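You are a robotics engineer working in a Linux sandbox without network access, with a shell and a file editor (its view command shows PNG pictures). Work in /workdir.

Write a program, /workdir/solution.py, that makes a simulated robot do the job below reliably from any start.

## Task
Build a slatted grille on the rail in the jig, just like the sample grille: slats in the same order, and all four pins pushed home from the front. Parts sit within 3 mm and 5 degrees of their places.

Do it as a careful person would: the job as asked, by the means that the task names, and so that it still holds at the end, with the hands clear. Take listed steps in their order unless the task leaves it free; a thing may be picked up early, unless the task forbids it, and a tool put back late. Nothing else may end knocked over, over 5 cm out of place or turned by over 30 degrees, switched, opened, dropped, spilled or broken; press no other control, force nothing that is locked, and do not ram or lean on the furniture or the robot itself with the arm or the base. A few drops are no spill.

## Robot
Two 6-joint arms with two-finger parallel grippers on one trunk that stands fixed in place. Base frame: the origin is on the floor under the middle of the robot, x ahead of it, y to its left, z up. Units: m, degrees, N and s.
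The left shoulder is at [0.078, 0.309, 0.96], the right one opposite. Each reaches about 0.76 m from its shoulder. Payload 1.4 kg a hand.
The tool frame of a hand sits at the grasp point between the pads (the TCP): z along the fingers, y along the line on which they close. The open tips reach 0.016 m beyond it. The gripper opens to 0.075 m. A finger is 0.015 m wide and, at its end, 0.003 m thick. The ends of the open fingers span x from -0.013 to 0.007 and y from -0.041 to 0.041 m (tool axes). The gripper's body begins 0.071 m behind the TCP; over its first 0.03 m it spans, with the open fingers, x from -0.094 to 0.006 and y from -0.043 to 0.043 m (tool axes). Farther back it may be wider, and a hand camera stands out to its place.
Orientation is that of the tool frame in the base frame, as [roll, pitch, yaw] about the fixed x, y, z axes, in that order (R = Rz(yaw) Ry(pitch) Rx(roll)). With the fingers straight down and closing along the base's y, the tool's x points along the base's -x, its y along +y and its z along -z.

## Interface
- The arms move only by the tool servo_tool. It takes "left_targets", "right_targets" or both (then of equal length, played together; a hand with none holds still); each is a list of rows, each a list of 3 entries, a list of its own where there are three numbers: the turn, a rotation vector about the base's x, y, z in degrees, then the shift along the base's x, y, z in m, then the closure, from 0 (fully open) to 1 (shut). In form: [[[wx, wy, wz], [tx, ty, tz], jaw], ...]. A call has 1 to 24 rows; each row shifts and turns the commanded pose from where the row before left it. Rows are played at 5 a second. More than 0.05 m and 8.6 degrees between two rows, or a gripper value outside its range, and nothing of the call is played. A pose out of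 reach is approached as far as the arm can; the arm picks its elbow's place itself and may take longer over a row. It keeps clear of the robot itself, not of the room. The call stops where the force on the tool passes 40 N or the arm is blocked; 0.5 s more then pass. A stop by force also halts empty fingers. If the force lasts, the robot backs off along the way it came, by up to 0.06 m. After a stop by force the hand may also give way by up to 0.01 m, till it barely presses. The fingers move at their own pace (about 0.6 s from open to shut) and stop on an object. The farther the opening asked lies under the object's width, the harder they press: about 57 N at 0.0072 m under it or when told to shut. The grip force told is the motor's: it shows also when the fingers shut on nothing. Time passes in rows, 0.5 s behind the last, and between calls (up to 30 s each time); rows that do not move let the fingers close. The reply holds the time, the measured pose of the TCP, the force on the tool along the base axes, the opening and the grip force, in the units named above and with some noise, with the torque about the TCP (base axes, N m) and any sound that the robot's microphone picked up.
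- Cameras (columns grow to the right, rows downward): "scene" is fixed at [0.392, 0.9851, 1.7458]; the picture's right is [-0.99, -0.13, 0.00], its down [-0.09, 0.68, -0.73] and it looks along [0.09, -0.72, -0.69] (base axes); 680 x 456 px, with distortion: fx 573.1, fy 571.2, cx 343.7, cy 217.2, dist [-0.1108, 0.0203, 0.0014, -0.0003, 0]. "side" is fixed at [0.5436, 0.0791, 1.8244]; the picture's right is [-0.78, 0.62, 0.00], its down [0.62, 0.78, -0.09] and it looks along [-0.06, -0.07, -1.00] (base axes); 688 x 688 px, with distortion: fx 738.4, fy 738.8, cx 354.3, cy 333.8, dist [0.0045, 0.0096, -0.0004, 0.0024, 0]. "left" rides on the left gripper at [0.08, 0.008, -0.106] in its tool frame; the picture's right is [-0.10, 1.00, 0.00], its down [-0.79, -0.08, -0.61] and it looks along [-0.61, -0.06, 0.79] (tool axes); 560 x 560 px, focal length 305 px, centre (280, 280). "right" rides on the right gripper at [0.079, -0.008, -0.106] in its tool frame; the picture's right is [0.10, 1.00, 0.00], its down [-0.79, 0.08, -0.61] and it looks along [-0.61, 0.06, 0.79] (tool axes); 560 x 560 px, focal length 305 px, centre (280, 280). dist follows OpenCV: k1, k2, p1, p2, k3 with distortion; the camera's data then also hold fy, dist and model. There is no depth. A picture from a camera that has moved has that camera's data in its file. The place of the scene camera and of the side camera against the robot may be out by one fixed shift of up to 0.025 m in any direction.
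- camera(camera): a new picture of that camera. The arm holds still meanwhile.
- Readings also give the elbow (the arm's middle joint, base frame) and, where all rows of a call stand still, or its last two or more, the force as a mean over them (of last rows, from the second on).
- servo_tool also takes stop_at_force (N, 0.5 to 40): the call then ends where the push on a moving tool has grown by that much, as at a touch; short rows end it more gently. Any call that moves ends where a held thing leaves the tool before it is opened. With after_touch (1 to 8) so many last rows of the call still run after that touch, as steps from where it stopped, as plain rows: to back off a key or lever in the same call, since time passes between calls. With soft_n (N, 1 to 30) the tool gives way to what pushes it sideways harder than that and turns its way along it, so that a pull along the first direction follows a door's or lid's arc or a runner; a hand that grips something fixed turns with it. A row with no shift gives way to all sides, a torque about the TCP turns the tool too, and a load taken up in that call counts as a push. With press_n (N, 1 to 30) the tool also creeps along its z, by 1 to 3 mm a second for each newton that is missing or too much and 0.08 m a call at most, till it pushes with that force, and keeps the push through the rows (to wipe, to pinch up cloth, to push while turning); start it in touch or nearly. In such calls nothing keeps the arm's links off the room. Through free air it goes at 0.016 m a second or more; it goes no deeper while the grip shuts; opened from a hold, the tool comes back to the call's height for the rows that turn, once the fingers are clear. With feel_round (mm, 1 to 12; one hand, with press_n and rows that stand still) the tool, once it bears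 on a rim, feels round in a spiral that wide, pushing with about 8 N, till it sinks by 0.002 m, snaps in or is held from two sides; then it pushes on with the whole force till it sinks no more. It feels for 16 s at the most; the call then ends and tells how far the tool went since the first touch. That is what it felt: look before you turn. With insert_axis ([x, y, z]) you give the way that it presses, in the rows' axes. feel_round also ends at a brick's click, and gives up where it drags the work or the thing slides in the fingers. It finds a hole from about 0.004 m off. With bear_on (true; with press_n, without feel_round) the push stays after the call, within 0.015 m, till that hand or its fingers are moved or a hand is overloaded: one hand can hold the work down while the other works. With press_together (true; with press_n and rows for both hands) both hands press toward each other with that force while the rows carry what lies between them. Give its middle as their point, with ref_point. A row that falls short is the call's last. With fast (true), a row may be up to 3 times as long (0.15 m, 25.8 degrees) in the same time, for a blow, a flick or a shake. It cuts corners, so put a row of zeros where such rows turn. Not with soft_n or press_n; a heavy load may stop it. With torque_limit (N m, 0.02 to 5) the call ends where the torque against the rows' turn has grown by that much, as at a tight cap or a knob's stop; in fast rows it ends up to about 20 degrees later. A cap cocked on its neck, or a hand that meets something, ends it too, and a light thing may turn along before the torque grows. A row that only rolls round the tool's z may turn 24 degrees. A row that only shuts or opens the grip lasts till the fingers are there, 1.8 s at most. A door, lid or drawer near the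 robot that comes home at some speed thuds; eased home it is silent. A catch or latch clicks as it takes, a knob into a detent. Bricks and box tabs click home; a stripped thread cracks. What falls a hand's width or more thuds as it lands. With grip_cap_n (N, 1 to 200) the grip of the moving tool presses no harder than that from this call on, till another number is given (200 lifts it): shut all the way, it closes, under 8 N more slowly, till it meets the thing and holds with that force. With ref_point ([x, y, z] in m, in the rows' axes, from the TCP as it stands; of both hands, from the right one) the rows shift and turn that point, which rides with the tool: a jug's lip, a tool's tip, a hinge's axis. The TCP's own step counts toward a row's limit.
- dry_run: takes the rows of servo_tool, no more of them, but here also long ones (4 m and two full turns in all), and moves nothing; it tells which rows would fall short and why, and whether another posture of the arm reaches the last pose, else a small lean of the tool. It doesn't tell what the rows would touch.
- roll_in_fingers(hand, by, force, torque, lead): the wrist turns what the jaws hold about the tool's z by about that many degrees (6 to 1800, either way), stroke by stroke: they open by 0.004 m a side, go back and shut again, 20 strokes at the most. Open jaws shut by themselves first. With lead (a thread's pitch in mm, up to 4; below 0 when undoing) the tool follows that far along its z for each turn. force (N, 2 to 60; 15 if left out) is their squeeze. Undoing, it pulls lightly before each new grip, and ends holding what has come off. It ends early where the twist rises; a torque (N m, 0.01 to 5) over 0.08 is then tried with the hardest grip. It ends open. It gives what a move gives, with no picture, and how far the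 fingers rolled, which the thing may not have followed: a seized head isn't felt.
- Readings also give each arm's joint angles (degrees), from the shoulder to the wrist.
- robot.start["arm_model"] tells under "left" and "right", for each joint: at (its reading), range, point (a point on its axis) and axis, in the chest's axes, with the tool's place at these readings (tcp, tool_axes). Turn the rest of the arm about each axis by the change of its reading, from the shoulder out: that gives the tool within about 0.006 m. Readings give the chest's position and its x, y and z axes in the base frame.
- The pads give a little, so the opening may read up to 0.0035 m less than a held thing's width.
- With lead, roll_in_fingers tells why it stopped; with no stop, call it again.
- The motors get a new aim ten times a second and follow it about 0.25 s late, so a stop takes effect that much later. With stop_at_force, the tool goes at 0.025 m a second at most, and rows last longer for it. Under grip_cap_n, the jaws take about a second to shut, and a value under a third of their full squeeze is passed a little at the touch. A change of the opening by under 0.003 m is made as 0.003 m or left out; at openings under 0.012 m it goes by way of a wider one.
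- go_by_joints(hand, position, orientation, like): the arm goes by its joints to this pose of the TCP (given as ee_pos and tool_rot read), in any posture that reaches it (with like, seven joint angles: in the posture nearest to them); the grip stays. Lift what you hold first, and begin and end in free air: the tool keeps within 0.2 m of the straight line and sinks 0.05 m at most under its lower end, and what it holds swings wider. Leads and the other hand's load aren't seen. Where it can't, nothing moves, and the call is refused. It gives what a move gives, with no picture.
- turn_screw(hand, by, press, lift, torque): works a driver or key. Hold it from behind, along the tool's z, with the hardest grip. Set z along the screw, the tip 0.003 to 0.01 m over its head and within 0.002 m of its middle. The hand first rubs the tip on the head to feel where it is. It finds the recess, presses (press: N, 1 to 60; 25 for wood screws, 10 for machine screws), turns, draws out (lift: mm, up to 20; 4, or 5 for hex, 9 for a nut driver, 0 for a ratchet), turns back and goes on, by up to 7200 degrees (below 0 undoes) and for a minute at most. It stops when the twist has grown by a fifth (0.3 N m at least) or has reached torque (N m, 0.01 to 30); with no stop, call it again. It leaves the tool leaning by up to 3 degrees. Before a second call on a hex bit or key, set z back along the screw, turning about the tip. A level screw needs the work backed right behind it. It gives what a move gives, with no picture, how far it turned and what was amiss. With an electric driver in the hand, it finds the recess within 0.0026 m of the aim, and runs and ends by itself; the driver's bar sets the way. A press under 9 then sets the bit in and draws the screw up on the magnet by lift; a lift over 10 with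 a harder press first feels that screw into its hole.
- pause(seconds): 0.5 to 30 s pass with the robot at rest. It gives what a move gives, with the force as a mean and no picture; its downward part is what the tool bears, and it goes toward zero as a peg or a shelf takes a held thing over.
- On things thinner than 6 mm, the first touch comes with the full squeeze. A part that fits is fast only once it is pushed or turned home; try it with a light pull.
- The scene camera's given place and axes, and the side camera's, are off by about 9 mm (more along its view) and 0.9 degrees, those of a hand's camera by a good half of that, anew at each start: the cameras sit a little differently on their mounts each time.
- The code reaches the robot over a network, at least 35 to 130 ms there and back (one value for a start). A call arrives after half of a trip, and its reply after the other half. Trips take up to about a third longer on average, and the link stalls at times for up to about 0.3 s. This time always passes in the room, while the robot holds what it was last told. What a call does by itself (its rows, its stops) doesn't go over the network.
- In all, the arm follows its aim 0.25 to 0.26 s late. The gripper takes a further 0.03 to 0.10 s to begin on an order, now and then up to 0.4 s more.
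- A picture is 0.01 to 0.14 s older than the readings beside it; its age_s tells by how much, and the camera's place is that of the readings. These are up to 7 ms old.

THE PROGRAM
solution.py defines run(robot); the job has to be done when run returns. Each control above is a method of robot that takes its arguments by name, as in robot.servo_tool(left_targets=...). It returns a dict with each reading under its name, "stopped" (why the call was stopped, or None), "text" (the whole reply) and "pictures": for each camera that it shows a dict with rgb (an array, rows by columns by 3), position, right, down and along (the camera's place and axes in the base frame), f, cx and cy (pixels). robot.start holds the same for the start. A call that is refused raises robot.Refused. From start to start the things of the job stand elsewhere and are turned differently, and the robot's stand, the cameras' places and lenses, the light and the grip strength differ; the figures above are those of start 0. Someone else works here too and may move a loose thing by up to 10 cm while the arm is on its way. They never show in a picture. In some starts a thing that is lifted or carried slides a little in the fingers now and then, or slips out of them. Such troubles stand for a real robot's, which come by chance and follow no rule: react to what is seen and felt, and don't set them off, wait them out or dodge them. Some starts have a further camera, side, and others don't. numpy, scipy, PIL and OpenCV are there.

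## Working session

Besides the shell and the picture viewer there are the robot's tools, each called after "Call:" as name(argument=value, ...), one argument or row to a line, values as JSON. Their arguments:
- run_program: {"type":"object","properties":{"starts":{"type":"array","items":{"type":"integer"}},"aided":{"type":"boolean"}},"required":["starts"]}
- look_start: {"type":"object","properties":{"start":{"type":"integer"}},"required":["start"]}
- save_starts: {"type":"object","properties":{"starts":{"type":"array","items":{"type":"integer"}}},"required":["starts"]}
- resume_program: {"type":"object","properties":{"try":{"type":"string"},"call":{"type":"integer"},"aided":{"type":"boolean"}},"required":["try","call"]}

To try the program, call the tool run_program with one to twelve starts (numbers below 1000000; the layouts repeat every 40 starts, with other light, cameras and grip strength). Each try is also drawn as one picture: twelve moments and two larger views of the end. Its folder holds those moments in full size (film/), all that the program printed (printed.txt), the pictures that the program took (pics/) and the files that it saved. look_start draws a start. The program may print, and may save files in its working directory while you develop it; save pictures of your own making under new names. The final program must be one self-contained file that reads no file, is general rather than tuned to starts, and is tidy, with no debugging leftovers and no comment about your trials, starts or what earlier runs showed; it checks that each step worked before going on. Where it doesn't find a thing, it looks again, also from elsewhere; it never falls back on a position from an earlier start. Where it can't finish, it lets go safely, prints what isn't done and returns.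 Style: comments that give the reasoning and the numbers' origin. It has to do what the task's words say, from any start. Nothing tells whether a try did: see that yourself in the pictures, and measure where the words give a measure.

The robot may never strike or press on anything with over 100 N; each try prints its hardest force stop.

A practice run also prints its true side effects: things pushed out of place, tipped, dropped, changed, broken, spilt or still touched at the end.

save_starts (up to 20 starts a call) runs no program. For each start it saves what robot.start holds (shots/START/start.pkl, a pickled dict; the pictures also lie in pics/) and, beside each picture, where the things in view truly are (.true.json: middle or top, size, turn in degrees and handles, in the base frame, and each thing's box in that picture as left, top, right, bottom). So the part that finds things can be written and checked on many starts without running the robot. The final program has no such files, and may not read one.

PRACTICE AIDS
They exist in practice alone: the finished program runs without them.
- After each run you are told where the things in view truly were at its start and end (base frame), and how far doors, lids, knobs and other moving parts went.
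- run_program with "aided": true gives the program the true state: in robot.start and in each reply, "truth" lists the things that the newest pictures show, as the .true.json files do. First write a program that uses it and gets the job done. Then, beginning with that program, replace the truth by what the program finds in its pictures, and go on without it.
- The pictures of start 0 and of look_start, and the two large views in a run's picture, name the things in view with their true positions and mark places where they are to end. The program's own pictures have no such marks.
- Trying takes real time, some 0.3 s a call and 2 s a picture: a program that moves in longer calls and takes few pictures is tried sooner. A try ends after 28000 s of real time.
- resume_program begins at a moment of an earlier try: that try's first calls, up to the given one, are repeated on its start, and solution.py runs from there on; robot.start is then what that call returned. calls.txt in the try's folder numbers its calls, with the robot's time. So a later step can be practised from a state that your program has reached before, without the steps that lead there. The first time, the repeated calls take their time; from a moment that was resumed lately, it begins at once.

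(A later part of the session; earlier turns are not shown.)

```bash
cd /workdir && wc -l src/*.py && cat src/85_build.py
```

```text
    15 src/00_head.py
   101 src/10_geom.py
    97 src/20_shape.py
   111 src/25_parts.py
   246 src/30_arm.py
   210 src/40_vision.py
   226 src/50_belief.py
   159 src/55_find.py
   108 src/60_space.py
   316 src/70_cell.py
   181 src/75_survey.py
   434 src/80_grasp.py
   422 src/85_build.py
  2626 total


# ----------------------------------------------------------------------------
# Building the grille. Places are poses on the jig, and spots are points there in mm.
# ----------------------------------------------------------------------------

STILE_TOP = RAIL_TOP + 2 * SHOULDER
GROOVE_Y = 82  # the grooves' bottoms, flush with the tenons' inner faces


def moved(T, mm):
    return shifted(T, np.multiply(mm, MM))


def stile_place(side):
    return moved(spin(X, 90 * side), (0, side * STILE_Y, RAIL_TOP + SHOULDER))


def slat_place(kind, side, first, second, beyond=-1):
    """A slat with its ends' lower corners at two heights. The first end is on the given side, and
    that far beyond its groove's bottom."""
    T = moved(spin(X, np.arcsin((first - second) * MM / (2 * kind.half[1])) / DEG), Z * (first + second) / 2)
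    T = T @ pose(Z * kind.half[2])
    return spin(Z, 90 - 90 * side) @ moved(T, Y * (GROOVE_Y + beyond - at(T, kind.shape.corners)[:, 1].max() / MM))


def rail_place(side, first, second):
    """The top rail with the mouths of its mortises at two heights, the first on the given side."""
    T = moved(spin(X, side * np.arcsin((first - second) / (2 * JOINT_Y)) / DEG), Z * (first + second) / 2)
    return T @ pose(Z * RAIL.half[2])


def pin_place(side, height):
    return moved(spin(Y, -90), (-9, side * JOINT_Y, height))


def backs(part):
    """The spots at which a part is pushed home, and the way of that push."""
    middle = part.home[:3, 3] / MM
    if part.kind is PIN:
        return middle - [9 * X], X
    top = at(part.home, part.shape.corners)[:, 2].max() / MM
    sides = {STILE: [np.sign(middle[1]) * JOINT_Y], RAIL: [80, -80]}.get(part.kind, [55, -55])
    return np.array([(0, y, top) for y in sides]), -Z


class Builder(Hands):
    # A peck, row by row: the tip's depth in a hole (mm), and the share of the force behind it.
    PECK = np.array([-2, -5, -7, -7, -7, -6, -4.5, -3, -2, -1, 0, 1, 2, 2, 2, 2, 2, 2])
    PRESS = np.r_[np.zeros(12), 0.25, 0.5, 0.75, 1, 1, 1]

    newest = None  # the part that was built in last

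    def spot(self, mm):
        return at(self.jig.place(), np.multiply(mm, MM))

    def tool_for(self, part, place):
        return self.jig.place() @ np.array(place) @ inv(part.state)

    def miss(self, part, place, spots, host=None):
        """How far (mm) those bits of the part that should be at the spots are from there.
        The spots are on the jig, or else they move with a part that is built in."""
        base = host.place() @ inv(host.home) if host else self.jig.place()
        return at(inv(base) @ part.place() @ inv(place), np.multiply(spots, MM)) / MM - spots

    def stand(self, lean=0.0, sway=0.0):
        """What is built stands straight till it is touched. Then it may lean back on its loose
        joints, and sway about that (both in degrees): to and fro, with a twist, and sideways."""
        built, ways = [part for part in self.parts if part.built], []
        for part in built:
            part.put(self.jig.place() @ turned(part.home, Y * lean * DEG, Z * RAIL_TOP * MM), doubt(0.7, 0.3), self.jig)
            side, height = part.home[1, 3] / (JOINT_Y * MM), max(0, part.home[2, 3] - RAIL_TOP * MM)
            twists = [np.r_[height * X, Y], np.r_[side * height * X, side * Y - height / (JOINT_Y * MM) * Z],
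                      np.r_[height * Y, -abs(side) * X] / 2]
            ways.append(adjoint(level(part.home)) @ np.transpose(twists) * sway * DEG)
        if built:
            self.belief.loosen(np.ravel([part.index for part in built]), np.vstack(ways) @ np.vstack(ways).T)

    def undisturbed(self):
        """Tells whether the pictures still show the stiles and the newest part in their places.
        One that they don't gets a closer look, and may turn out to be lost."""
        doubtful = [part for part in self.parts
                    if part.built and (part.kind is STILE or part is self.newest) and part.agreement < 0.55]
        for part in doubtful:
            log("DOUBT", part.kind.name, round(part.agreement, 2))  #DBG
            part.known = False
            self.proud(part)
        return not doubtful

    def bring(self, part, courses, watched):
        """Fetches the part and carries it to the first station of a course, whose side it gives. The other
        hand's camera goes to watch some spots from its side, and both cameras measure where the part is."""
        for _ in range(4):
            side = self.fetch(part, courses)
            arm, other, hold = part.parent, self.other(part.parent), part.state
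            postures = arm.solve(self.tool_for(part, courses[side]))
            self.make_way(arm, postures)
            self.travel(arm, postures[0])
            toward = (-1 if part.kind is PIN else -0.3, other.side, 0.8)
            self.view(self.spot(watched), 0.16, toward, 20, [other], [part], postures)
            self.check_hold(arm, self.shoot(other))
            if self.undisturbed() and apart(hold, part.state) < (25 if part.kind is PIN else 8) * MM:
                return side
        raise Trouble(f"the {part.kind.name} keeps sliding in the fingers")

    def lead(self, part, place, step=4, shake=0.3):
        self.glide(part.parent, self.tool_for(part, place), step * MM, shake)

    def bear(self, part, places, spot, force, shares, shake=0.35):
        """Leads the part through places, or holds it at one, while it pushes at the spot with
        shares of the force."""
        arm = part.parent
        tools = np.broadcast_to(self.tool_for(part, places), (len(shares), 4, 4))
        self.slide(arm, tools, shake, np.outer(shares, arm.leaning(self.spot(spot), force)))

    def check_touch(self, part, leans=(0,)):
        """Measures a held part and the frame that it touches, which may have any of the leans."""
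        def agreement(lean):
            self.stand(lean, 0.5)
            fit = Fit(self.belief, [shot], self.bodies())
            fit.undo()
            log("   lean", lean, round(fit.overall(self.bodies()), 2))  #DBG
            return fit.overall(self.bodies())

        shot = self.shoot(self.other(part.parent))
        shot.frozen, shot.scenery = None, shot.robot
        self.stand(max(leans, key=agreement) if len(leans) > 1 else leans[0], 0.6)
        self.check_hold(part.parent, shot)

    def seek(self, part, touch, spot, force, axes, pivot=None):
        """Works a tip of the part into its hole. At the place touch, the tip is in the hole's
        mouth, at the spot. The arm is good to 2 mm or so and a hole takes the tip from 1 mm off,
        so the tip pecks about along two axes till it sinks. A pivot is an end that is in already."""
        way, axes, offset = unit(force), np.array(axes), np.zeros(3)

        def displaced(mm):
            if pivot is None:
                return moved(touch, mm)
            turn = np.cross(np.subtract(spot, pivot), mm) / norm(np.subtract(spot, pivot)) ** 2
            return moved(turned(touch, turn, np.multiply(pivot, MM)), Y * mm)

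        if pivot is None:
            self.settle(part.parent, self.tool_for(part, displaced(self.PECK.min() * way)))
        for peck in range(24):
            # A sunflower's pattern: the golden angle, and equal areas out to 2 mm.
            aim = 0.6 * np.sqrt(peck % 12) * np.array([np.cos(2.4 * peck), np.sin(2.4 * peck)]) @ axes
            first = 0 if peck else 4
            self.bear(part, [displaced(aim + offset + way * mm) for mm in self.PECK[first:]], spot, force,
                      self.PRESS[first:])
            miss = self.miss(part, touch, spot)
            log("  PECK", peck, aim.round(1), offset.round(1), miss.round(1))  #DBG
            if miss @ way > 5 or peck % 4 == 3:
                self.bear(part, displaced(way * min(miss @ way - 1, 8)), spot, way, [0.6, 0.3, 0.3], 0)
                self.check_touch(part)
                miss = self.miss(part, touch, spot)
                log("  SEEN", miss.round(1))  #DBG
                if pivot is not None and abs(self.miss(part, touch, pivot)[0]) > 7:
                    break
                if miss @ way > 2.5 and norm(np.cross(miss, way)) < 6:
                    return
            else:
                offset = np.clip(offset + 0.5 * axes @ (aim - miss) @ axes, -4, 4)
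        raise Trouble(f"the {part.kind.name} didn't go in")

    def thread(self, pin, touch, mouth):
        """Works a pin in, from the place where it touches its hole's mouth. It rubs about on the rim,
        and since a miss turns it in the fingers, it is measured before and after each time.
        The bottom rail is rigid, so there it starts gently. At the top, the loose frame leans back at a
        fifth of a newton, and falls forward onto the pin when that meets the hole."""
        rail = next((part for part in self.parts if part.kind is RAIL and mouth[2] > RAIL_TOP), None)
        rows, depth, hold = np.arange(46), 0, pin.state
        for attempt in range(10):
            if depth < 2.5:
                self.settle(pin.parent, self.tool_for(pin, moved(touch, -6 * X)))
                self.check_touch(pin)
                log("  AIM", self.miss(pin, touch, mouth).round(1), self.miss(pin, touch, mouth, rail).round(1))  #DBG
                if apart(hold, pin.state) > 0.045:
                    break
                aim, depth = moved(touch, self.miss(rail, rail.home, mouth)) if rail else touch, -4
                self.settle(pin.parent, self.tool_for(pin, moved(aim, depth * X)))
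            pushes, widest = ((-4, 5, 9, 13), 2.5) if rail or depth > 0 else ((-4, 0.5, 3, 5.5), 2)
            radius, angle = np.interp(rows, (8, 28, 36, 45), (0, widest, widest, 0)), 0.6 * rows + 2.4 * attempt
            path = np.c_[np.interp(rows, (0, 8, 30, 40), np.maximum(depth, pushes)),
                         radius * np.cos(angle), radius * np.sin(angle)]
            self.slide(pin.parent, self.tool_for(pin, [moved(aim, mm) for mm in path]), 0.55)
            self.check_touch(pin, np.arange(0, 4.1, 0.8) if rail else [0])
            tip, head = self.miss(pin, touch, [mouth, mouth - 17 * X], rail)
            log("  RUB", attempt, self.miss(pin, touch, mouth).round(1), tip.round(1), head.round(1))  #DBG
            depth = tip[0] if max(norm(tip[1:]), norm(tip - head)) < 5 else 0
            if depth > 8:
                return self.lead(pin, moved(aim, depth * X), 2, 0)
        raise Trouble("the pin didn't go in")

    def sink(self, part, place, spots, force, enough):
        """Leads a part that has found its way in on to a place, and works it there if it sticks."""
        way = unit(force)
        for effort in (1, 2, 4):
            self.lead(part, place, 7)
            self.bear(part, place, np.mean(spots, 0), effort * force, [0.4, 0.8, 1, 1, 1, 1, 0.5, 0, 0], 0.2 + 0.15 * effort)
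            log("  SINK", effort, self.miss(part, place, spots).round(1).tolist())  #DBG
            if np.min(self.miss(part, place, spots) @ way) > -enough:
                return
            self.check_touch(part)
        raise Trouble(f"the {part.kind.name} sticks")

    def leave(self, part, spare):
        """Lets go of a part, draws the hand out to the front, and sees the part home."""
        arm, part.built = part.parent, True
        self.let_go(arm, spare * MM, X)
        self.grip(arm, 0)
        if arm.width > self.EMPTY:
            arm.held, part.built = part, False
            raise Trouble(f"the {part.kind.name} came out with the hand")
        self.see_home(part, always=part.kind is PIN)

    def proud(self, part):
        """Measures how far (mm) the backs of a part in the grille still have to go."""
        spots, way = backs(part)
        slack = doubt(0.7 + 1.8 * np.abs(way), 3 if part.kind is PIN else 1, level(part.home))
        for toward in (None, (-1, 0.8, 0.5), (-1, -0.8, 0.5))[not part.known:]:
            eyes = [self.view(self.spot(spots), 0.16, toward, 25, of=[part])] if toward else self.arms
            self.stand()
            part.put(self.jig.place() @ moved(part.home, -way), slack, self.jig)
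            agreement = self.confirm([self.look(eye) for eye in eyes], part, 6 * slack)
            miss = self.miss(part, part.home, spots)
            log("  PROUD", part.kind.name, round(agreement, 2), miss.round(1).tolist())  #DBG
            # An empty hole has half of what a pin's head would show.
            if agreement > (0.68 if part.kind is PIN else 0.5) and np.abs(np.cross(miss, way)).max() < 4:
                part.agreement = 1
                return -miss @ way
        self.lose(part)

    def see_home(self, part, always=False):
        """Pushes a part until it is seen to be home: lightly for the last millimetres, since the
        joints are loose, and harder only while it is beyond the 3 mm that the task allows."""
        spots, way = backs(part)
        part.built, self.newest = True, part
        for force, enough in ((3, -np.inf if always else 1.8), (5, 2), (10, 2.8), (20, 3), (None, 3)):
            proud = self.proud(part)
            if proud.max() < enough:
                log("SET", part.kind.name)  #DBG
                return
            if force:
                self.push(part, spots[proud.argmax()], force * way, max(0, proud.max()))
        raise Stuck(f"the {part.kind.name} won't go home")

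    def push(self, part, spot, force, proud):
        """Pushes with shut fingertips on a part in the grille, which stands proud (mm) of the spot."""
        way = unit(force)
        tools, slant = self.fingertips(self.spot(spot - way * (proud + 6)), way, 20000)
        options = []
        for arm in self.arms:
            space = self.space(arm, alone=True)
            postures = arm.solve(np.stack([tools, shifted(tools, -way * self.HOVER / 2)], 1))
            costs = (slant / (20 * DEG)) ** 2 + self.strain(arm, postures).max(1) + 4 * stride(postures[:, 1], arm.q)
            options += itertools.islice(
                ((costs[i], arm, tools[i]) for i in cheapest(costs)
                 if arm.clearance(space, postures[i, 0], 2 * MM, 0) >= 2 * MM
                 and all(space.clearance(arm.shapes(q, 0)[2:-1], 0.015) >= 0.015 for q in postures[i])), 1)
        if not options:
            raise Trouble(f"no way to push the {part.kind.name}")
        cost, arm, tool = min(options, key=lambda option: option[0])
        log("PUSH", arm.name, round(cost, 1), tool[:3, 2].round(2), (arm.solve(tool) / DEG).round())  #DBG
        give = max(0, spot[2] - RAIL_TOP) * 0.7 / TENON * way[0]  # the tenons have 0.7 mm of play
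        before, home = shifted(tool, -way * self.HOVER / 2), moved(tool, way * (proud + 7 + give))
        arm.opening = 0
        self.make_way(arm, [arm.solve(tool)])
        self.travel(arm, arm.solve(before))
        self.look(arm)
        self.settle(arm, tool)
        self.glide(arm, home, 2 * MM, 0.3)
        self.slide(arm, [home] * 9, 0, np.outer([0.3, 0.6, 1, 1, 1, 1, 0.5, 0, 0], arm.leaning(self.spot(spot), force)))
        log("  PUSHED", ((arm.place() - home)[:3, 3] / MM).round(1))  #DBG
        self.glide(arm, tool, 2 * MM)  # slowly, so that the frame doesn't fall forward
        self.glide(arm, before)

    # --- the parts

    def set_stile(self, part):
        side = np.sign(part.home[1, 3])
        touch, mouth = moved(part.home, Z * TENON), np.array([0, side * JOINT_Y, RAIL_TOP])
        self.bring(part, {0: [moved(touch, (0, -side * 18, 14)), touch, part.home]},
                   mouth + np.outer((0, 60, 120, 180), Z))
        self.seek(part, touch, mouth, -2.5 * Z, (X, Y))
        self.sink(part, part.home, [mouth], -4 * Z, 4)
        self.leave(part, 16)

    def set_slat(self, part):
        """A slat is only 2 mm shorter than the gap between the tenons, so it goes in aslant: first
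        one end, along that tenon's face, and then the other."""
        stack = (part.home[2, 3] - part.kind.half[2]) / MM
        top, low = STILE_TOP, max(STILE_TOP - 35, stack + 4)
        heights = (top + 32, top + 70, -4), (low, top + 25), (stack + 10, stack + 10)
        side = self.bring(part, {side: [slat_place(part.kind, side, *ends) for ends in heights] for side in (1, -1)},
                          [(0, y, top + z) for y in (-78, 78) for z in (0, 25)])
        place, first, second = functools.partial(slat_place, part.kind, side), side * 78 * Y, -side * 79 * Y
        self.lead(part, place(top + 12, top + 43, -4), 6)
        self.seek(part, place(top, top + 31, 2), first + top * Z, -2 * Z, (X, 0 * Y))
        self.lead(part, place(low, top + 25, 2))
        self.lead(part, place(low, top + 9, 2))
        self.seek(part, place(low, top, 0), second + top * Z, -2 * Z, (X, Y), first + low * Z)
        self.lead(part, place(low, low))
        # The lower finger is 3 to 7 mm thick there; the slat drops by that when it is let go.
        self.sink(part, place(stack + 3, stack + 3), backs(part)[0], -Z, 8)
        self.leave(part, 5)

    def set_rail(self, part):
        """Like a slat, the rail goes on one end after the other."""
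        tips = STILE_TOP + TENON
        heights = (tips + 20, tips + 30), (STILE_TOP + 8, STILE_TOP + 8)
        side = self.bring(part, {side: [rail_place(side, *ends) for ends in heights] for side in (1, -1)},
                          [(0, y, tips + z) for y in (-JOINT_Y, JOINT_Y) for z in (-15, 35)])
        first, second = (np.array([0, end * JOINT_Y, tips]) for end in (side, -side))
        self.seek(part, rail_place(side, tips, tips + 12), first, -2.5 * Z, (X, Y))
        self.seek(part, rail_place(side, tips - 8, tips), second, -2.5 * Z, (X, Y), first - 8 * Z)
        self.sink(part, moved(part.home, 3 * Z), backs(part)[0], -2 * Z, 6)
        self.leave(part, 5)

    def set_pin(self, part):
        """The fingers that hold a pin's head meet the rail before that does, so it is let go short
        of home and pushed the rest of the way."""
        mouth = part.home[:3, 3] / MM
        outside, touch, inside = (moved(part.home, -mm * X) for mm in (40, 17, 6))
        self.bring(part, {0: [outside, inside]}, mouth - np.outer((0, 25, 45), X))
        self.thread(part, touch, mouth)
        self.leave(part, 8)


# ----------------------------------------------------------------------------
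# The job
# ----------------------------------------------------------------------------

class Job(Builder):
    TRIES = 8

    def persist(self, step, *details):
        """Does a step, and after a trouble does it again."""
        for attempt in range(self.TRIES):
            try:
                if attempt:
                    self.back_out(attempt % 2 == 0)
                return step(*details)
            except (Trouble, self.robot.Refused) as trouble:
                log("TROUBLE", trouble, ">".join(f.name for f in traceback.extract_tb(trouble.__traceback__)[-4:]))  #DBG
                checkpoint(self, "trouble")  #DBG
                if isinstance(trouble, Stuck) or attempt == self.TRIES - 1:
                    raise Trouble(trouble) from None

    def back_out(self, afresh):
        """Draws the hands straight away from the grille. Afresh, they put down what they hold."""
        grille = Space([(body.shape, body.place()) for body in self.bodies() if body.built or body is self.jig])
        for arm in self.arms:
            part = arm.held
            shapes = [(part.shape, part.place())] if part else arm.shapes(arm.q, arm.width)[:2]
            way = Z if part and part.kind is not PIN else -X
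            far = next((far for far in np.arange(0, 0.25, 0.01) if grille.clearance(
                [(shape, shifted(T, way * far)) for shape, T in shapes], 0.012, bench=0) >= 0.012), 0)
            if far:
                self.glide(arm, shifted(arm.aim(), way * far), 5 * MM, 0.3)
            if part and afresh:
                self.put_down(part)

    def add(self, kind, home, step):
        """Builds in a part of a kind. One that is lost and isn't on the bench may have fallen into place."""
        self.stand()
        if self.missing(kind):
            self.find_again(self.missing(kind)[0])
        stock = [part for part in self.parts if part.kind is kind and (part.home is home or not part.built)]
        # Of the others, what is held comes first, then what lies about, then what is nearest the robot.
        part = min(stock, key=lambda part: (not part.built, part.known, part.parent not in self.arms,
                                            part.parent in self.fixtures, part.place()[0, 3]))
        part.home = home
        (step if part.known and not part.built else self.see_home)(part)
        checkpoint(self, "part")  #DBG

    def check_pin(self, pin):
        """Pushing one pin may have worked another one out."""
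        self.view(self.spot(backs(pin)[0]), 0.14, (-0.5, -np.sign(pin.home[1, 3]), 0.5), 30, of=[pin])
        self.see_home(pin)

    def build(self):
        self.persist(self.find_fixtures)
        order = self.persist(self.read_sample)
        self.order = order  #DBG
        self.persist(self.find_parts)
        checkpoint(self, "survey")  #DBG
        self.assemble(order)

    def assemble(self, order):
        stacks = RAIL_TOP + np.cumsum([0] + [SLAT_WIDTH[material] for material in order])
        steps = [(STILE, stile_place(side), self.set_stile) for side in (1, -1)]
        steps += [(SLATS[material], slat_place(SLATS[material], 1, stack, stack), self.set_slat)
                  for material, stack in zip(order, stacks)]
        steps += [(RAIL, rail_place(1, STILE_TOP, STILE_TOP), self.set_rail)]
        # The upper pins go first, since they rock the frame.
        steps += [(PIN, pin_place(side, height), self.set_pin)
                  for height in (STILE_TOP + HOLE_DEPTH, RAIL_TOP - HOLE_DEPTH) for side in (1, -1)]
        steps = steps[sum(part.built for part in self.parts):]  #DBG
        for step in steps:
            self.persist(self.add, *step)
        for part in sorted(self.parts, key=lambda part: -part.home[2, 3]):
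            if part.kind is PIN:
                self.persist(self.check_pin, part)

    def clear_away(self):
        self.back_out(afresh=True)
        for arm in self.arms:
            self.travel(arm, arm.parked)


def run(robot):
    job = Job(robot)
    try:
        job.build()
        print("The grille is built.")
    except Trouble as trouble:
        undone = [part.kind.name for part in job.parts if not part.built]
        print(f"Not finished: {trouble}. Not built in: {', '.join(undone) or 'nothing else'}.")
    try:
        job.persist(job.clear_away)
    except Trouble as trouble:
        print(f"The hands are not clear: {trouble}.")
```

```bash
cd /workdir && cat src/80_grasp.py
```

```text
# ----------------------------------------------------------------------------
# Grasps
# ----------------------------------------------------------------------------

class Grasp:
    """A hold on a part, in the part's frame. The hand comes along the way, tilted about the line
    on which it closes, until its leading corner is at the depth past the part's origin."""

    def __init__(self, kind, way, closing, depth, along, tilt):
        turn = np.transpose([np.cross(closing, way), closing, way]) @ rot(Y * tilt * DEG)
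        pad = turn @ PAD
        sideways = Y * along * MM - pad + way * (pad @ way)
        self.tool = pose(sideways + way * (depth - (TIP @ turn.T @ way).max()), turn)
        self.way, self.span = way, norm(girth(kind, self.tool))
        self.cost = (tilt / 40) ** 2 + abs(along) / 80


def girth(kind, tool):
    """The way from one pad to the other through a part, for a pose of the tool on it."""
    if kind is PIN:
        return unit(tool[:3, 1] * (1, 1, 0)) * (12.4 if tool[2, 3] > 0 else 5.6) * MM
    return 2 * kind.half * max((X, -X, Z, -Z), key=lambda face: tool[:3, 1] @ face)


def bar_grasps(kind, ways, closings, alongs, tilts):
    """The tips go 4 mm past a slat's far face, and 18 mm onto anything deeper."""
    return [Grasp(kind, way, closing, min(abs(kind.half @ way) + 4 * MM, 18 * MM - abs(kind.half @ way)), *rest)
            for way, closing, *rest in itertools.product(ways, closings, alongs, tilts)]


@functools.cache
def fitting_grasps(kind):
    """Grasps from the grille's front, where the hand has room all the way down between the stiles."""
    if kind is PIN:
        return [Grasp(kind, -Z, Y, -1.5 * MM, 0, tilt) for tilt in range(-75, 76, 5)]
    alongs = range(-30, 31, 10) if kind is STILE else (-12, 0, 12)
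    return bar_grasps(kind, [X], [Z, -Z], alongs, (-45, -30, -18, -9, 0, 9, 18, 30, 45))


@functools.cache
def passing_grasps(kind):
    """Grasps that leave a bar's middle or a pin's head free for the other hand."""
    if kind is PIN:
        return [Grasp(kind, Z, Y, -6 * MM, 0, tilt) for tilt in (0, 20, -20, 40, -40)]
    alongs, tilts = (-80, -62, -45, 45, 62, 80), range(-50, 51, 10)
    alongs = [along for along in alongs if abs(along) * MM < kind.half[1] - 0.015]
    return bar_grasps(kind, [X], [Z, -Z], alongs, tilts) + bar_grasps(kind, [Z, -Z], [X], alongs, tilts)


@functools.cache
def meeting_places():
    """Poses of a part before the jig; about one in a hundred suits a given pair of grasps."""
    random, count = np.random.default_rng(0), 80000
    return poses(random.uniform((-0.26, -0.16, 0.05), (-0.06, 0.16, 0.3), (count, 3)),
                 Rotation.random(count, random).as_rotvec())


class Hands(Survey):
    """Picks parts up and passes them from hand to hand."""

    HOVER = 30 * MM   # from where a hand goes straight in, and to where it comes straight out
    SPARE = 16 * MM   # how much wider than a part the fingers open
    PASSING = 2.5     # what a hand-over costs, against grasps and postures

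    def strain(self, arm, q):
        """A cost for postures that reach across the robot or come near the joints' ends;
        infinite beyond the room kept there."""
        room = arm.room(q)
        cost = (2 * self.ROOM / np.maximum(room, self.ROOM)) ** 2 + (q[..., 0] / (60 * DEG)) ** 4
        return np.where(room > self.ROOM, cost, np.inf)

    @staticmethod
    def cramp(arm, space, postures):
        """A cost for an arm that comes near things behind its fingers; infinite under 7 mm."""
        gap = 30 * MM
        for q in postures:
            gap = space.clearance(arm.shapes(q, 0)[2:-1], gap)
            if gap < 7 * MM:
                return np.inf
        return 30 * MM / gap - 1

    def fittings(self, part, courses, arms, grasps=None):
        """Ways to hold a part so that an arm can lead it through the stations of a course: (cost, arm,
        grasp, the stations turned to suit, the course's side). Courses go by the side of the end that
        goes in first, or 0; the other hand's camera sees that end best on its own side."""
        grasps = grasps or fitting_grasps(part.kind)
        found = []
        for arm, (side, stations) in itertools.product(arms, courses.items()):
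            stations = np.array(stations)[None] @ part.kind.same[:, None]
            space = self.space(arm, alone=True, without=[part])
            for grasp in grasps:
                postures = arm.solve(self.jig.place() @ stations @ grasp.tool)
                costs = grasp.cost + self.strain(arm, postures).max(1) + 2 * (side == arm.side)
                if part.kind is PIN:  # to fix its tip, the two cameras must see it from different sides
                    lenses = stations[:, 0, :3, :3] @ unit((grasp.tool @ arm.mount)[:3, 3])
                    costs += 3 * ramp(-arm.side * lenses[:, 1], 0, 1)
                for i in cheapest(costs):
                    cost = costs[i] + self.cramp(arm, space, postures[i])
                    if cost < np.inf and all(arm.clearance(space, q, 2 * MM, grasp.span + 4 * MM) > MM
                                             for q in postures[i]):
                        found.append((cost, arm, grasp, stations[i], side))
                        break
        return sorted(found, key=lambda entry: entry[0])

    def picks(self, part, arm, grasps, skews=((0, 0, 0),), most=1):
        """Ways to pick a part up: (cost, arm, grasp, the tool's poses on the part and before it, the
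        opening). A skewed hand (degrees about the part's axes) turns the part to its pads as it shuts."""
        T, space = part.place(), self.space(arm, alone=True, without=[part])
        below = part.parent if part.parent in self.racks + [self.block] else None
        floor = at(below.place(), below.shape.corners)[:, 2].max() if below else at(T, part.shape.corners)[:, 2].min()
        # What lies is taken from above, and a bar that leans on something from any side.
        leans = part.kind is not PIN and abs(T[2, 1]) > 0.4
        options = [(grasp, same, skew) for grasp in grasps for same in part.kind.same
                   if (T @ same)[2, :3] @ (grasp.tool[:3, 2] if part.kind is PIN else grasp.way) < leans - 0.6
                   for skew in skews]
        if not options:
            return []
        holds = np.array([same @ grasp.tool for grasp, same, _ in options])
        turns = np.array([skew for _, _, skew in options]) * DEG
        pivots = holds[:, :3, 3] * Y
        tools = T @ poses(pivots, turns) @ poses(-pivots, np.zeros(3)) @ holds
        spans = np.array([grasp.span for grasp, _, _ in options])
        openings = np.minimum(spans + self.SPARE + 0.04 * np.linalg.norm(turns, axis=1), FULL_OPENING)
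        lowest = carried(tools, TIP)[..., 2].min(1) - np.abs(tools[:, 2, 1]) * (openings / 2 + 2 * MM)
        tools[:, 2, 3] += np.maximum(0, floor + (MM if below else 0) - lowest)
        ways = np.array([(T @ same)[:3, :3] @ grasp.way if leans else -Z for grasp, same, _ in options])
        tools = np.stack([tools, poses(-ways * self.HOVER, np.zeros(3)) @ tools], 1)
        postures = arm.solve(tools)
        costs = [grasp.cost for grasp, _, _ in options] + self.strain(arm, postures).max(1) \
            + 14 * np.linalg.norm(turns, axis=1)
        found = []
        for i in cheapest(costs)[:600]:
            cost = costs[i] + self.cramp(arm, space, postures[i]) if len(found) < most else np.inf
            if cost < np.inf and arm.clearance(space, postures[i, 1], 0.008, openings[i]) >= 0.008 \
                    and space.clearance(arm.shapes(postures[i, 0], openings[i])[:2], MM, bench=0) > -0.5 * MM:
                found.append((cost, arm, options[i][0], inv(T) @ tools[i], openings[i]))
        return found

    def meeting(self, part, giver, held, grasp, then):
        """Where the giver, holding the part with its tool at held, can offer it to the other
        hand's grasp: low over the clear bench before the jig, and near the posture that the taker
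        goes to then. Gives a cost and the part's pose, or None."""
        taker, opening = self.other(giver), grasp.span + self.SPARE
        hands = Space(hand_shapes(held, norm(girth(part.kind, held)) + self.SPARE))
        close = (5 if part.kind is PIN else 12) * MM
        if hands.clearance(hand_shapes(grasp.tool, opening), close, bench=-1) < close \
                or norm((held - grasp.tool)[:3, 3]) < 0.025:
            return None
        x, y, z = meeting_places()[:, :3, 3].T
        costs = 50 * np.maximum(0, -0.14 - x) + 12 * np.abs(y) + 15 * z
        places, postures = self.jig.place() @ meeting_places(), []
        for arm, tool, away, near in ((giver, held, held[:3, 2], giver.q), (taker, grasp.tool, grasp.way, then)):
            likely = arm.room(arm.angles(places @ tool)) > self.ROOM
            places, costs, postures = places[likely], costs[likely], [q[likely] for q in postures]
            postures.append(arm.solve(places[:, None] @ np.array([tool, shifted(tool, -away * self.HOVER)])))
            costs += self.strain(arm, postures[-1]).max(1) + stride(postures[-1][:, 0], near)
        space = self.space(giver, alone=True, without=[part])
        for i in cheapest(costs)[:150]:
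            if space.clearance([(part.shape, places[i])], 0.02) >= 0.02 and all(
                    arm.clearance(space, q, 0.02, opening) >= 0.02
                    for arm, own in zip((giver, taker), postures) for q in own[i]):
                mine, yours = ([arm.shapes(q, opening) for q in own[i]] for arm, own in zip((giver, taker), postures))
                if all(Space(a).clearance(b, gap) >= gap for a, b, gap in (
                        (mine[0], yours[1], 0.012), (mine[1], yours[0], 0.012), (mine[0][2:], yours[0][2:], 0.012),
                        (mine[0], yours[0][4:], 0.03), (mine[0][4:], yours[0], 0.03))):
                    return costs[i], places[i]
        return None

    def handings(self, part, giver, held, takes):
        """Ways to pass a part on into one of the takes, each a (cost, grasp, posture to go on to)."""
        for (cost, grasp, then), same in itertools.product(takes, part.kind.same):
            found = self.meeting(part, giver, inv(same) @ held, grasp, then)
            if found:
                yield cost + found[0], same, grasp, found[1]

    # --- acting

    def clasp(self, arm, part):
        """Shuts the hand on a part, which turns flat to the pads. Tells whether it is there."""
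        self.grip(arm, 0)
        T = inv(arm.place()) @ part.place()
        through = girth(part.kind, inv(T))
        if abs(arm.width + MM - norm(through)) > 3.2 * MM:
            return False
        nearest = at(T, at(inv(T), TIP.mean(0)) * (Z if part.kind is PIN else Y))
        turn = rotvec(Rotation.align_vectors([Y], [T[:3, :3] @ unit(through)])[0].as_matrix())
        T = shifted(turned(T, turn, nearest), -Y * nearest)
        turns = (3, 8, 1) if part.kind is PIN else (1.5, 1.5, 1)  # a round head pivots easily
        arm.held = part.put(arm.place() @ T, doubt((1.5, 0.3, 1.5), turns, inv(T) @ pose(PAD)), arm)
        return True

    def confirm(self, shots, part, slack):
        """How well the shots show the part, where it was believed to be or else within the slack."""
        def agreement():
            seen = np.array([shot.seen[part] for shot in shots])
            return seen @ [shot.agreement[part] for shot in shots] / (seen.sum() + 0.5)

        if agreement() < 0.75:
            T, scan = part.place(), Scan([self.freeze(shot, without=[part]) for shot in shots])
            twists = self.random.multivariate_normal(np.zeros(6), slack, 2000)
            tries = T @ poses(twists[:, :3], twists[:, 3:])
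            starts = [T, *tries[np.argsort(-scan.outlined(part.shape, tries, 3 * MM))[:5]]]
            T, best, _ = max((polish(shots, part.kind, T, slack / 4) for T in starts), key=lambda fit: fit[1])
            log("  confirm", part.kind.name, round(agreement(), 2), round(best, 2), mmdeg(twist_between(part.place(), T)))  #DBG
            if best > max(0.55, agreement() + 0.15):
                part.put(T, slack / 25, part.parent)
                for shot in shots:
                    self.learn(shot)
        return agreement()

    def check_hold(self, arm, *shots):
        """Measures afresh how the part sits in the fingers, where it may have slid or turned.
        The shots are the other hand's; the hand's own camera sees little of a turn between the pads."""
        part = arm.held
        pads = inv(part.state) @ pose(PAD)
        part.loosen(doubt((1, 0.2, 1), (0.5, 3 if part.kind is PIN else 1, 0.5), pads))
        slack = doubt((6, 0.5, 6), (1, 8, 1), pads)
        if self.confirm([self.look(arm), *map(self.learn, shots)], part, slack) < 0.45:
            eye = self.view(at(part.place(), part.kind.rough.corners), 0.2, (-0.3, -arm.side, 0.7), 50, of=[part])
            if self.confirm([self.look(eye), self.look(arm)], part, 6 * slack) < 0.35:
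                raise Trouble(f"the {part.kind.name} can't be made out in the fingers")

    def hover_over(self, part, arm, tool, before, opening):
        """Brings the hand before its pose on the part, and looks whether that still lies there."""
        arm.opening = opening
        self.make_way(arm, [arm.solve(part.place() @ tool)])
        self.travel(arm, arm.solve(part.place() @ before))
        slack = doubt((2, 2, 0.2), (0.5, 0.5, 1), level(part.place()))
        part.loosen(slack)
        if self.confirm([self.look(arm)], part, 4 * slack) < 0.5:
            self.lose(part)

    def pick(self, part, arm, tools, opening):
        self.hover_over(part, arm, *tools, opening)
        tool, before = part.place() @ tools
        self.reach(arm, tool)
        if not self.clasp(arm, part):
            self.grip(arm, opening)
            self.glide(arm, before, 5 * MM)
            self.lose(part)
        self.glide(arm, shifted(arm.aim(), Z * self.HOVER), 5 * MM)
        self.check_hold(arm)

    def hand_over(self, part, grasp, place):
        giver = part.parent
        taker, opening = self.other(giver), grasp.span + self.SPARE
        before = shifted(grasp.tool, -grasp.way * self.HOVER)
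        self.park(taker)
        self.travel(giver, giver.solve(place @ inv(part.state)))
        taker.opening = opening
        self.travel(taker, taker.solve(part.place() @ before))
        self.settle(taker, part.place() @ before)
        self.check_hold(giver, self.shoot(taker))
        self.reach(taker, part.place() @ grasp.tool)
        if not self.clasp(taker, part):
            self.grip(taker, opening)
            self.glide(taker, part.place() @ before)
            raise Trouble(f"the {taker.name} hand missed the {part.kind.name}")
        self.let_go(giver, self.SPARE)
        self.check_hold(taker, self.shoot(giver))

    def let_go(self, arm, spare, way=None):
        """Opens the fingers by the spare width and draws the hand back."""
        arm.held = None
        self.grip(arm, arm.width + spare)
        self.glide(arm, shifted(arm.aim(), -(arm.aim()[:3, 2] if way is None else way) * self.HOVER), 6 * MM)

    def fingertips(self, spot, way, count):
        """Many poses of a shut hand that points roughly along the way, with the leading corner of
        its tip at the spot. Gives them and their slants from the way."""
        tools = poses(spot, Rotation.random(count, self.random).as_rotvec())
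        tools = tools[tools[:, :3, 2] @ way > 0.35]
        corner = np.clip(4 * tools[:, :3, 0] @ way, -1, 1)
        tools = tools @ poses(np.outer(corner, TIP[1] - TIP[0]) / 2 - TIP.mean(0), np.zeros(3))
        return tools, np.arccos(tools[:, :3, 2] @ way)

    @staticmethod
    def remoteness(arm, part, places):
        """How far off a bar's better end is for a grasp. Across the arm's way it needs a hand that
        points straight down, which reaches 0.11 m less far than one at 45 degrees."""
        ends = (carried(places, np.outer((1, -1), Y) * (part.kind.half[1] - 0.02)) - arm.root[:3, 3]) * (1, 1, 0)
        across = np.abs(np.cross(unit(ends), places[:, None, :3, 1])[..., 2])
        return (np.linalg.norm(ends, axis=2) + 0.11 * across).min(1)

    def drags(self, part, arm):
        """Ways to put shut fingers beside a bar's end, or over its far edge, and to drag that end
        over the bench: (cost, arm, the tool's first and last pose, the bar's last pose)."""
        T, corners = part.place(), at(part.place(), part.shape.corners)
        tools, slant = self.fingertips(np.zeros(3), -Z, 250000)
        along, heading, length, raised, behind = self.random.uniform(
            (-1, -np.pi, 0.04, 0, 0.01), (1, np.pi, 0.12, 1, 0.03), (len(tools), 5)).T
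        along = np.sign(along) * (part.kind.half[1] - 0.02) - 0.025 * along
        way, across = np.c_[np.cos(heading), np.sin(heading), 0 * heading], unit(np.cross(T[:3, 1], Z))
        ahead = np.outer(np.sign(way @ across), across)
        grab, half = at(T, np.outer(along, Y)), np.ptp(corners @ across) / 2
        tools[:, :3, 3] += (grab - ahead * (half + behind[:, None])) * (1, 1, 0) + Z * (corners[:, 2].min() + 5 * MM)
        likely = (np.abs(way @ across) > 0.75) & (arm.room(arm.angles(tools)) > 0)
        tools, slant, along, length, raised, way, ahead, grab = (
            a[likely] for a in (tools, slant, along, length, raised, way, ahead, grab))
        fingers = carried(tools, np.vstack([shape.solids[0].probes for shape in FINGERS.values()]))
        over = np.einsum("hnj,hj->hn", fingers - grab[:, None], ahead) > -half
        lift = np.max(over * (corners[:, 2].max() - fingers[..., 2]), 1)
        tools[:, 2, 3] += lift
        # The hand gets steeper as it goes, and the bar turns about its centre of percussion.
        tips, pull = carried(tools, TIP).mean(1), way * length[:, None]
        lasts = poses(tips + pull, 0.5 * raised[:, None] * np.cross(tools[:, :3, 2], -Z)) \
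            @ poses(-tips, np.zeros(3)) @ tools
        lever = np.outer(along + part.kind.half[1] ** 2 / 3 / along, T[:3, 1])
        places = poses(grab + pull, np.cross(unit(lever), unit(lever + pull))) @ poses(-grab, np.zeros(3)) @ T
        path = np.stack([tools, lasts, shifted(tools, Z * self.HOVER), shifted(lasts, Z * self.HOVER)], 1)
        postures = arm.solve(path)
        costs = self.remoteness(arm, part, places) / 0.015 + (lift / 0.01) ** 2 + slant + self.strain(arm, postures).max(1) / 2
        space = self.space(arm, alone=True, without=[part])
        for i in cheapest(costs)[:4000]:
            if space.clearance([(part.shape, place) for place in between(T, places[i], (1, 0.6))], 0.015, 0) >= 0.015 \
                    and all(space.clearance(arm.shapes(q, 0)[:2], 0.008, 0) >= 0.008
                            and space.clearance(arm.shapes(q, 0)[2:-1], 0.01) >= 0.01
                            for q in (*postures[i], postures[i, :2].mean(0))):
                yield costs[i], arm, tools[i], lasts[i], places[i]

    def draw_near(self, part):
        """Swings a bar that can't be grasped as it lies. Dragged by an end, it slides round before
        it can tip over."""
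        options = [] if part.parent or part.kind is PIN else [
            drag for arm in self.arms for drag in itertools.islice(self.drags(part, arm), 1)]
        if not options:
            raise Trouble(f"no way to pick up the {part.kind.name}")
        cost, arm, first, last, place = min(options, key=lambda option: option[0])
        log("DRAG", arm.name, first[:3, 2].round(2), first[:3, 3].round(3), last[:3, 3].round(3), place[:3, 3].round(3), place[:2, 1].round(2))  #DBG
        before, first, last, place = inv(part.place()) @ np.array([shifted(first, Z * self.HOVER), first, last, place])
        self.hover_over(part, arm, first, before, 0)
        first, last, place = part.place() @ np.array([first, last, place])
        self.settle(arm, shifted(first, 3 * MM * Z))
        self.glide(arm, shifted(first, -3 * MM * Z), 2 * MM)
        self.glide(arm, shifted(last, -3 * MM * Z), 4 * MM)
        self.glide(arm, shifted(between(last, first, [0.06])[0], Z * self.HOVER))
        part.put(place, doubt(0, 0)).known = False
        self.find_again(part)
        if not part.known:
            self.lose(part)

    def put_down(self, part):
        """Lays a held part on the clear bench before the jig."""
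        arm, count = part.parent, 400
        spots = poses(self.random.uniform((-0.19, -0.1, 3 * MM), (-0.07, 0.1, 3 * MM), (count, 3)),
                      np.outer(self.random.uniform(-np.pi, np.pi, count), Z))
        rests = [pose(17 * MM * Z)] if part.kind is PIN else [
            rest @ side for rest in part.kind.rests for side in (UPRIGHT, UPSIDE_DOWN)]
        places = np.vstack([self.jig.place() @ spots @ rest for rest in rests])
        tools = places @ inv(part.state)
        postures = arm.solve(np.stack([tools, shifted(tools, Z * self.HOVER)], 1))
        space = self.space(arm, alone=True)
        for i in cheapest(self.strain(arm, postures).max(1) + 3 * tools[:, 2, 2]):
            *shapes, _ = arm.shapes(postures[i, 0], arm.width + self.SPARE)
            if space.clearance(shapes[:2] + [(part.shape, places[i])], 0.02, bench=0) >= 0.02 \
                    and space.clearance(shapes[2:], 0.01) >= 0.01:
                self.travel(arm, postures[i, 1])
                self.glide(arm, tools[i], 4 * MM)
                part.put(places[i], doubt(0, 0)).known = False  # it may topple as the fingers open
                return self.let_go(arm, self.SPARE, -Z)
        raise Trouble(f"no room to put down the {part.kind.name}")

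    def best_pick(self, part, fittings):
        """A pick in a fitting grasp, or else in one from which the part can be passed on, or None."""
        limit = fittings[0][0] + self.PASSING
        options = [(cost + pick[0], *pick[1:]) for cost, arm, grasp, *_ in fittings if cost < limit
                   for pick in self.picks(part, arm, [grasp])]
        for grasps in (fitting_grasps(PIN), passing_grasps(PIN)) if part.kind is PIN else ():
            options = options or [pick for arm in self.arms for pick in self.picks(part, arm, grasps)]
        if options or part.kind is PIN:
            return min(options, key=lambda pick: pick[0], default=None)
        # A rack's slot lets a slat rock, but not turn.
        skews = [(0, y, z) for y in range(-20, 21, 10) for z in range(-30, 31, 15)] if part.parent is None \
            else [(0, y, 0) for y in range(-14, 15, 7)]
        picks = [pick for arm in self.arms for pick in self.picks(part, arm, passing_grasps(part.kind), skews, 12)]
        return next((pick for choice in (0, 1) for pick in sorted(picks, key=lambda pick: pick[0]) if any(
            self.handings(part, pick[1], pick[2].tool, self.takes(part, fittings, pick[1])[choice][:12]))), None)

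    def take_up(self, part, fittings):
        for _ in range(4):
            best = self.best_pick(part, fittings)
            if best:
                cost, arm, _, tools, opening = best
                log("PICK", part.kind.name, arm.name, round(cost, 1), mmdeg(twist_between(np.eye(4), tools[0])), (arm.solve(part.place() @ tools[0]) / DEG).round())  #DBG
                return self.pick(part, arm, tools, opening)
            self.draw_near(part)
        raise Trouble(f"the {part.kind.name} stays out of reach")

    def fetch(self, part, courses):
        """Gets the part into a hand that can lead it along one of the courses. Gives that one's side."""
        fittings = self.fittings(part, courses, self.arms)
        if not fittings:
            raise Stuck(f"neither hand can reach the {part.kind.name}'s place")
        if part.parent not in self.arms:
            self.take_up(part, fittings)
        for _ in range(5):
            usual, same = min(itertools.product(fitting_grasps(part.kind), part.kind.same),
                              key=lambda pair: apart(inv(part.state @ pair[1]), pair[0].tool))
            actual = copy.copy(usual)
            actual.tool = inv(part.state @ same)
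            if actual.tool[:3, 1] @ usual.tool[:3, 1] > 0.9 and norm((actual.tool - usual.tool)[:3, 3]) < 0.015:
                best = min((cost for cost, arm, *_ in fittings if arm is part.parent), default=0)
                for cost, _, _, stations, side in self.fittings(part, courses, [part.parent], [actual]):
                    if cost < best + self.PASSING + 1:
                        part.rename(same @ inv(stations[0]) @ courses[side][0])
                        log("HELD", part.parent.name, side, round(cost, 1))  #DBG
                        return side
            self.pass_on(part, self.takes(part, fittings, part.parent))
        raise Trouble(f"no good hold on the {part.kind.name}")

    def takes(self, part, fittings, giver):
        """The other hand's two choices: fitting grasps, and grasps to hand the part back from."""
        return ([(cost, grasp, arm.solve(self.jig.place() @ stations[0] @ grasp.tool))
                 for cost, arm, grasp, stations, _ in fittings if arm is not giver],
                sorted(((grasp.cost, grasp, Arm.EASY) for grasp in passing_grasps(part.kind) if grasp.cost < 1.2),
                       key=lambda take: take[0]))

    def pass_on(self, part, choices):
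        giver = part.parent
        for choice in choices:
            options = list(itertools.islice(self.handings(part, giver, inv(part.state), choice), 8))
            if options:
                cost, same, grasp, place = min(options, key=lambda option: option[0])
                part.rename(same)
                log("PASS", round(cost, 1), place[:3, 3].round(2), place[:3, 1].round(1), grasp.tool[:3, 2].round(1), round(grasp.tool[1, 3] / MM), (giver.solve(place @ inv(part.state)) / DEG).round(), (self.other(giver).solve(place @ grasp.tool) / DEG).round())  #DBG
                return self.hand_over(part, grasp, place)
        raise Trouble(f"no way to pass the {part.kind.name} to the other hand")


def cheapest(costs):
    """The numbers of the finite costs, from the least up."""
    return np.argsort(costs)[:np.isfinite(costs).sum()]
```

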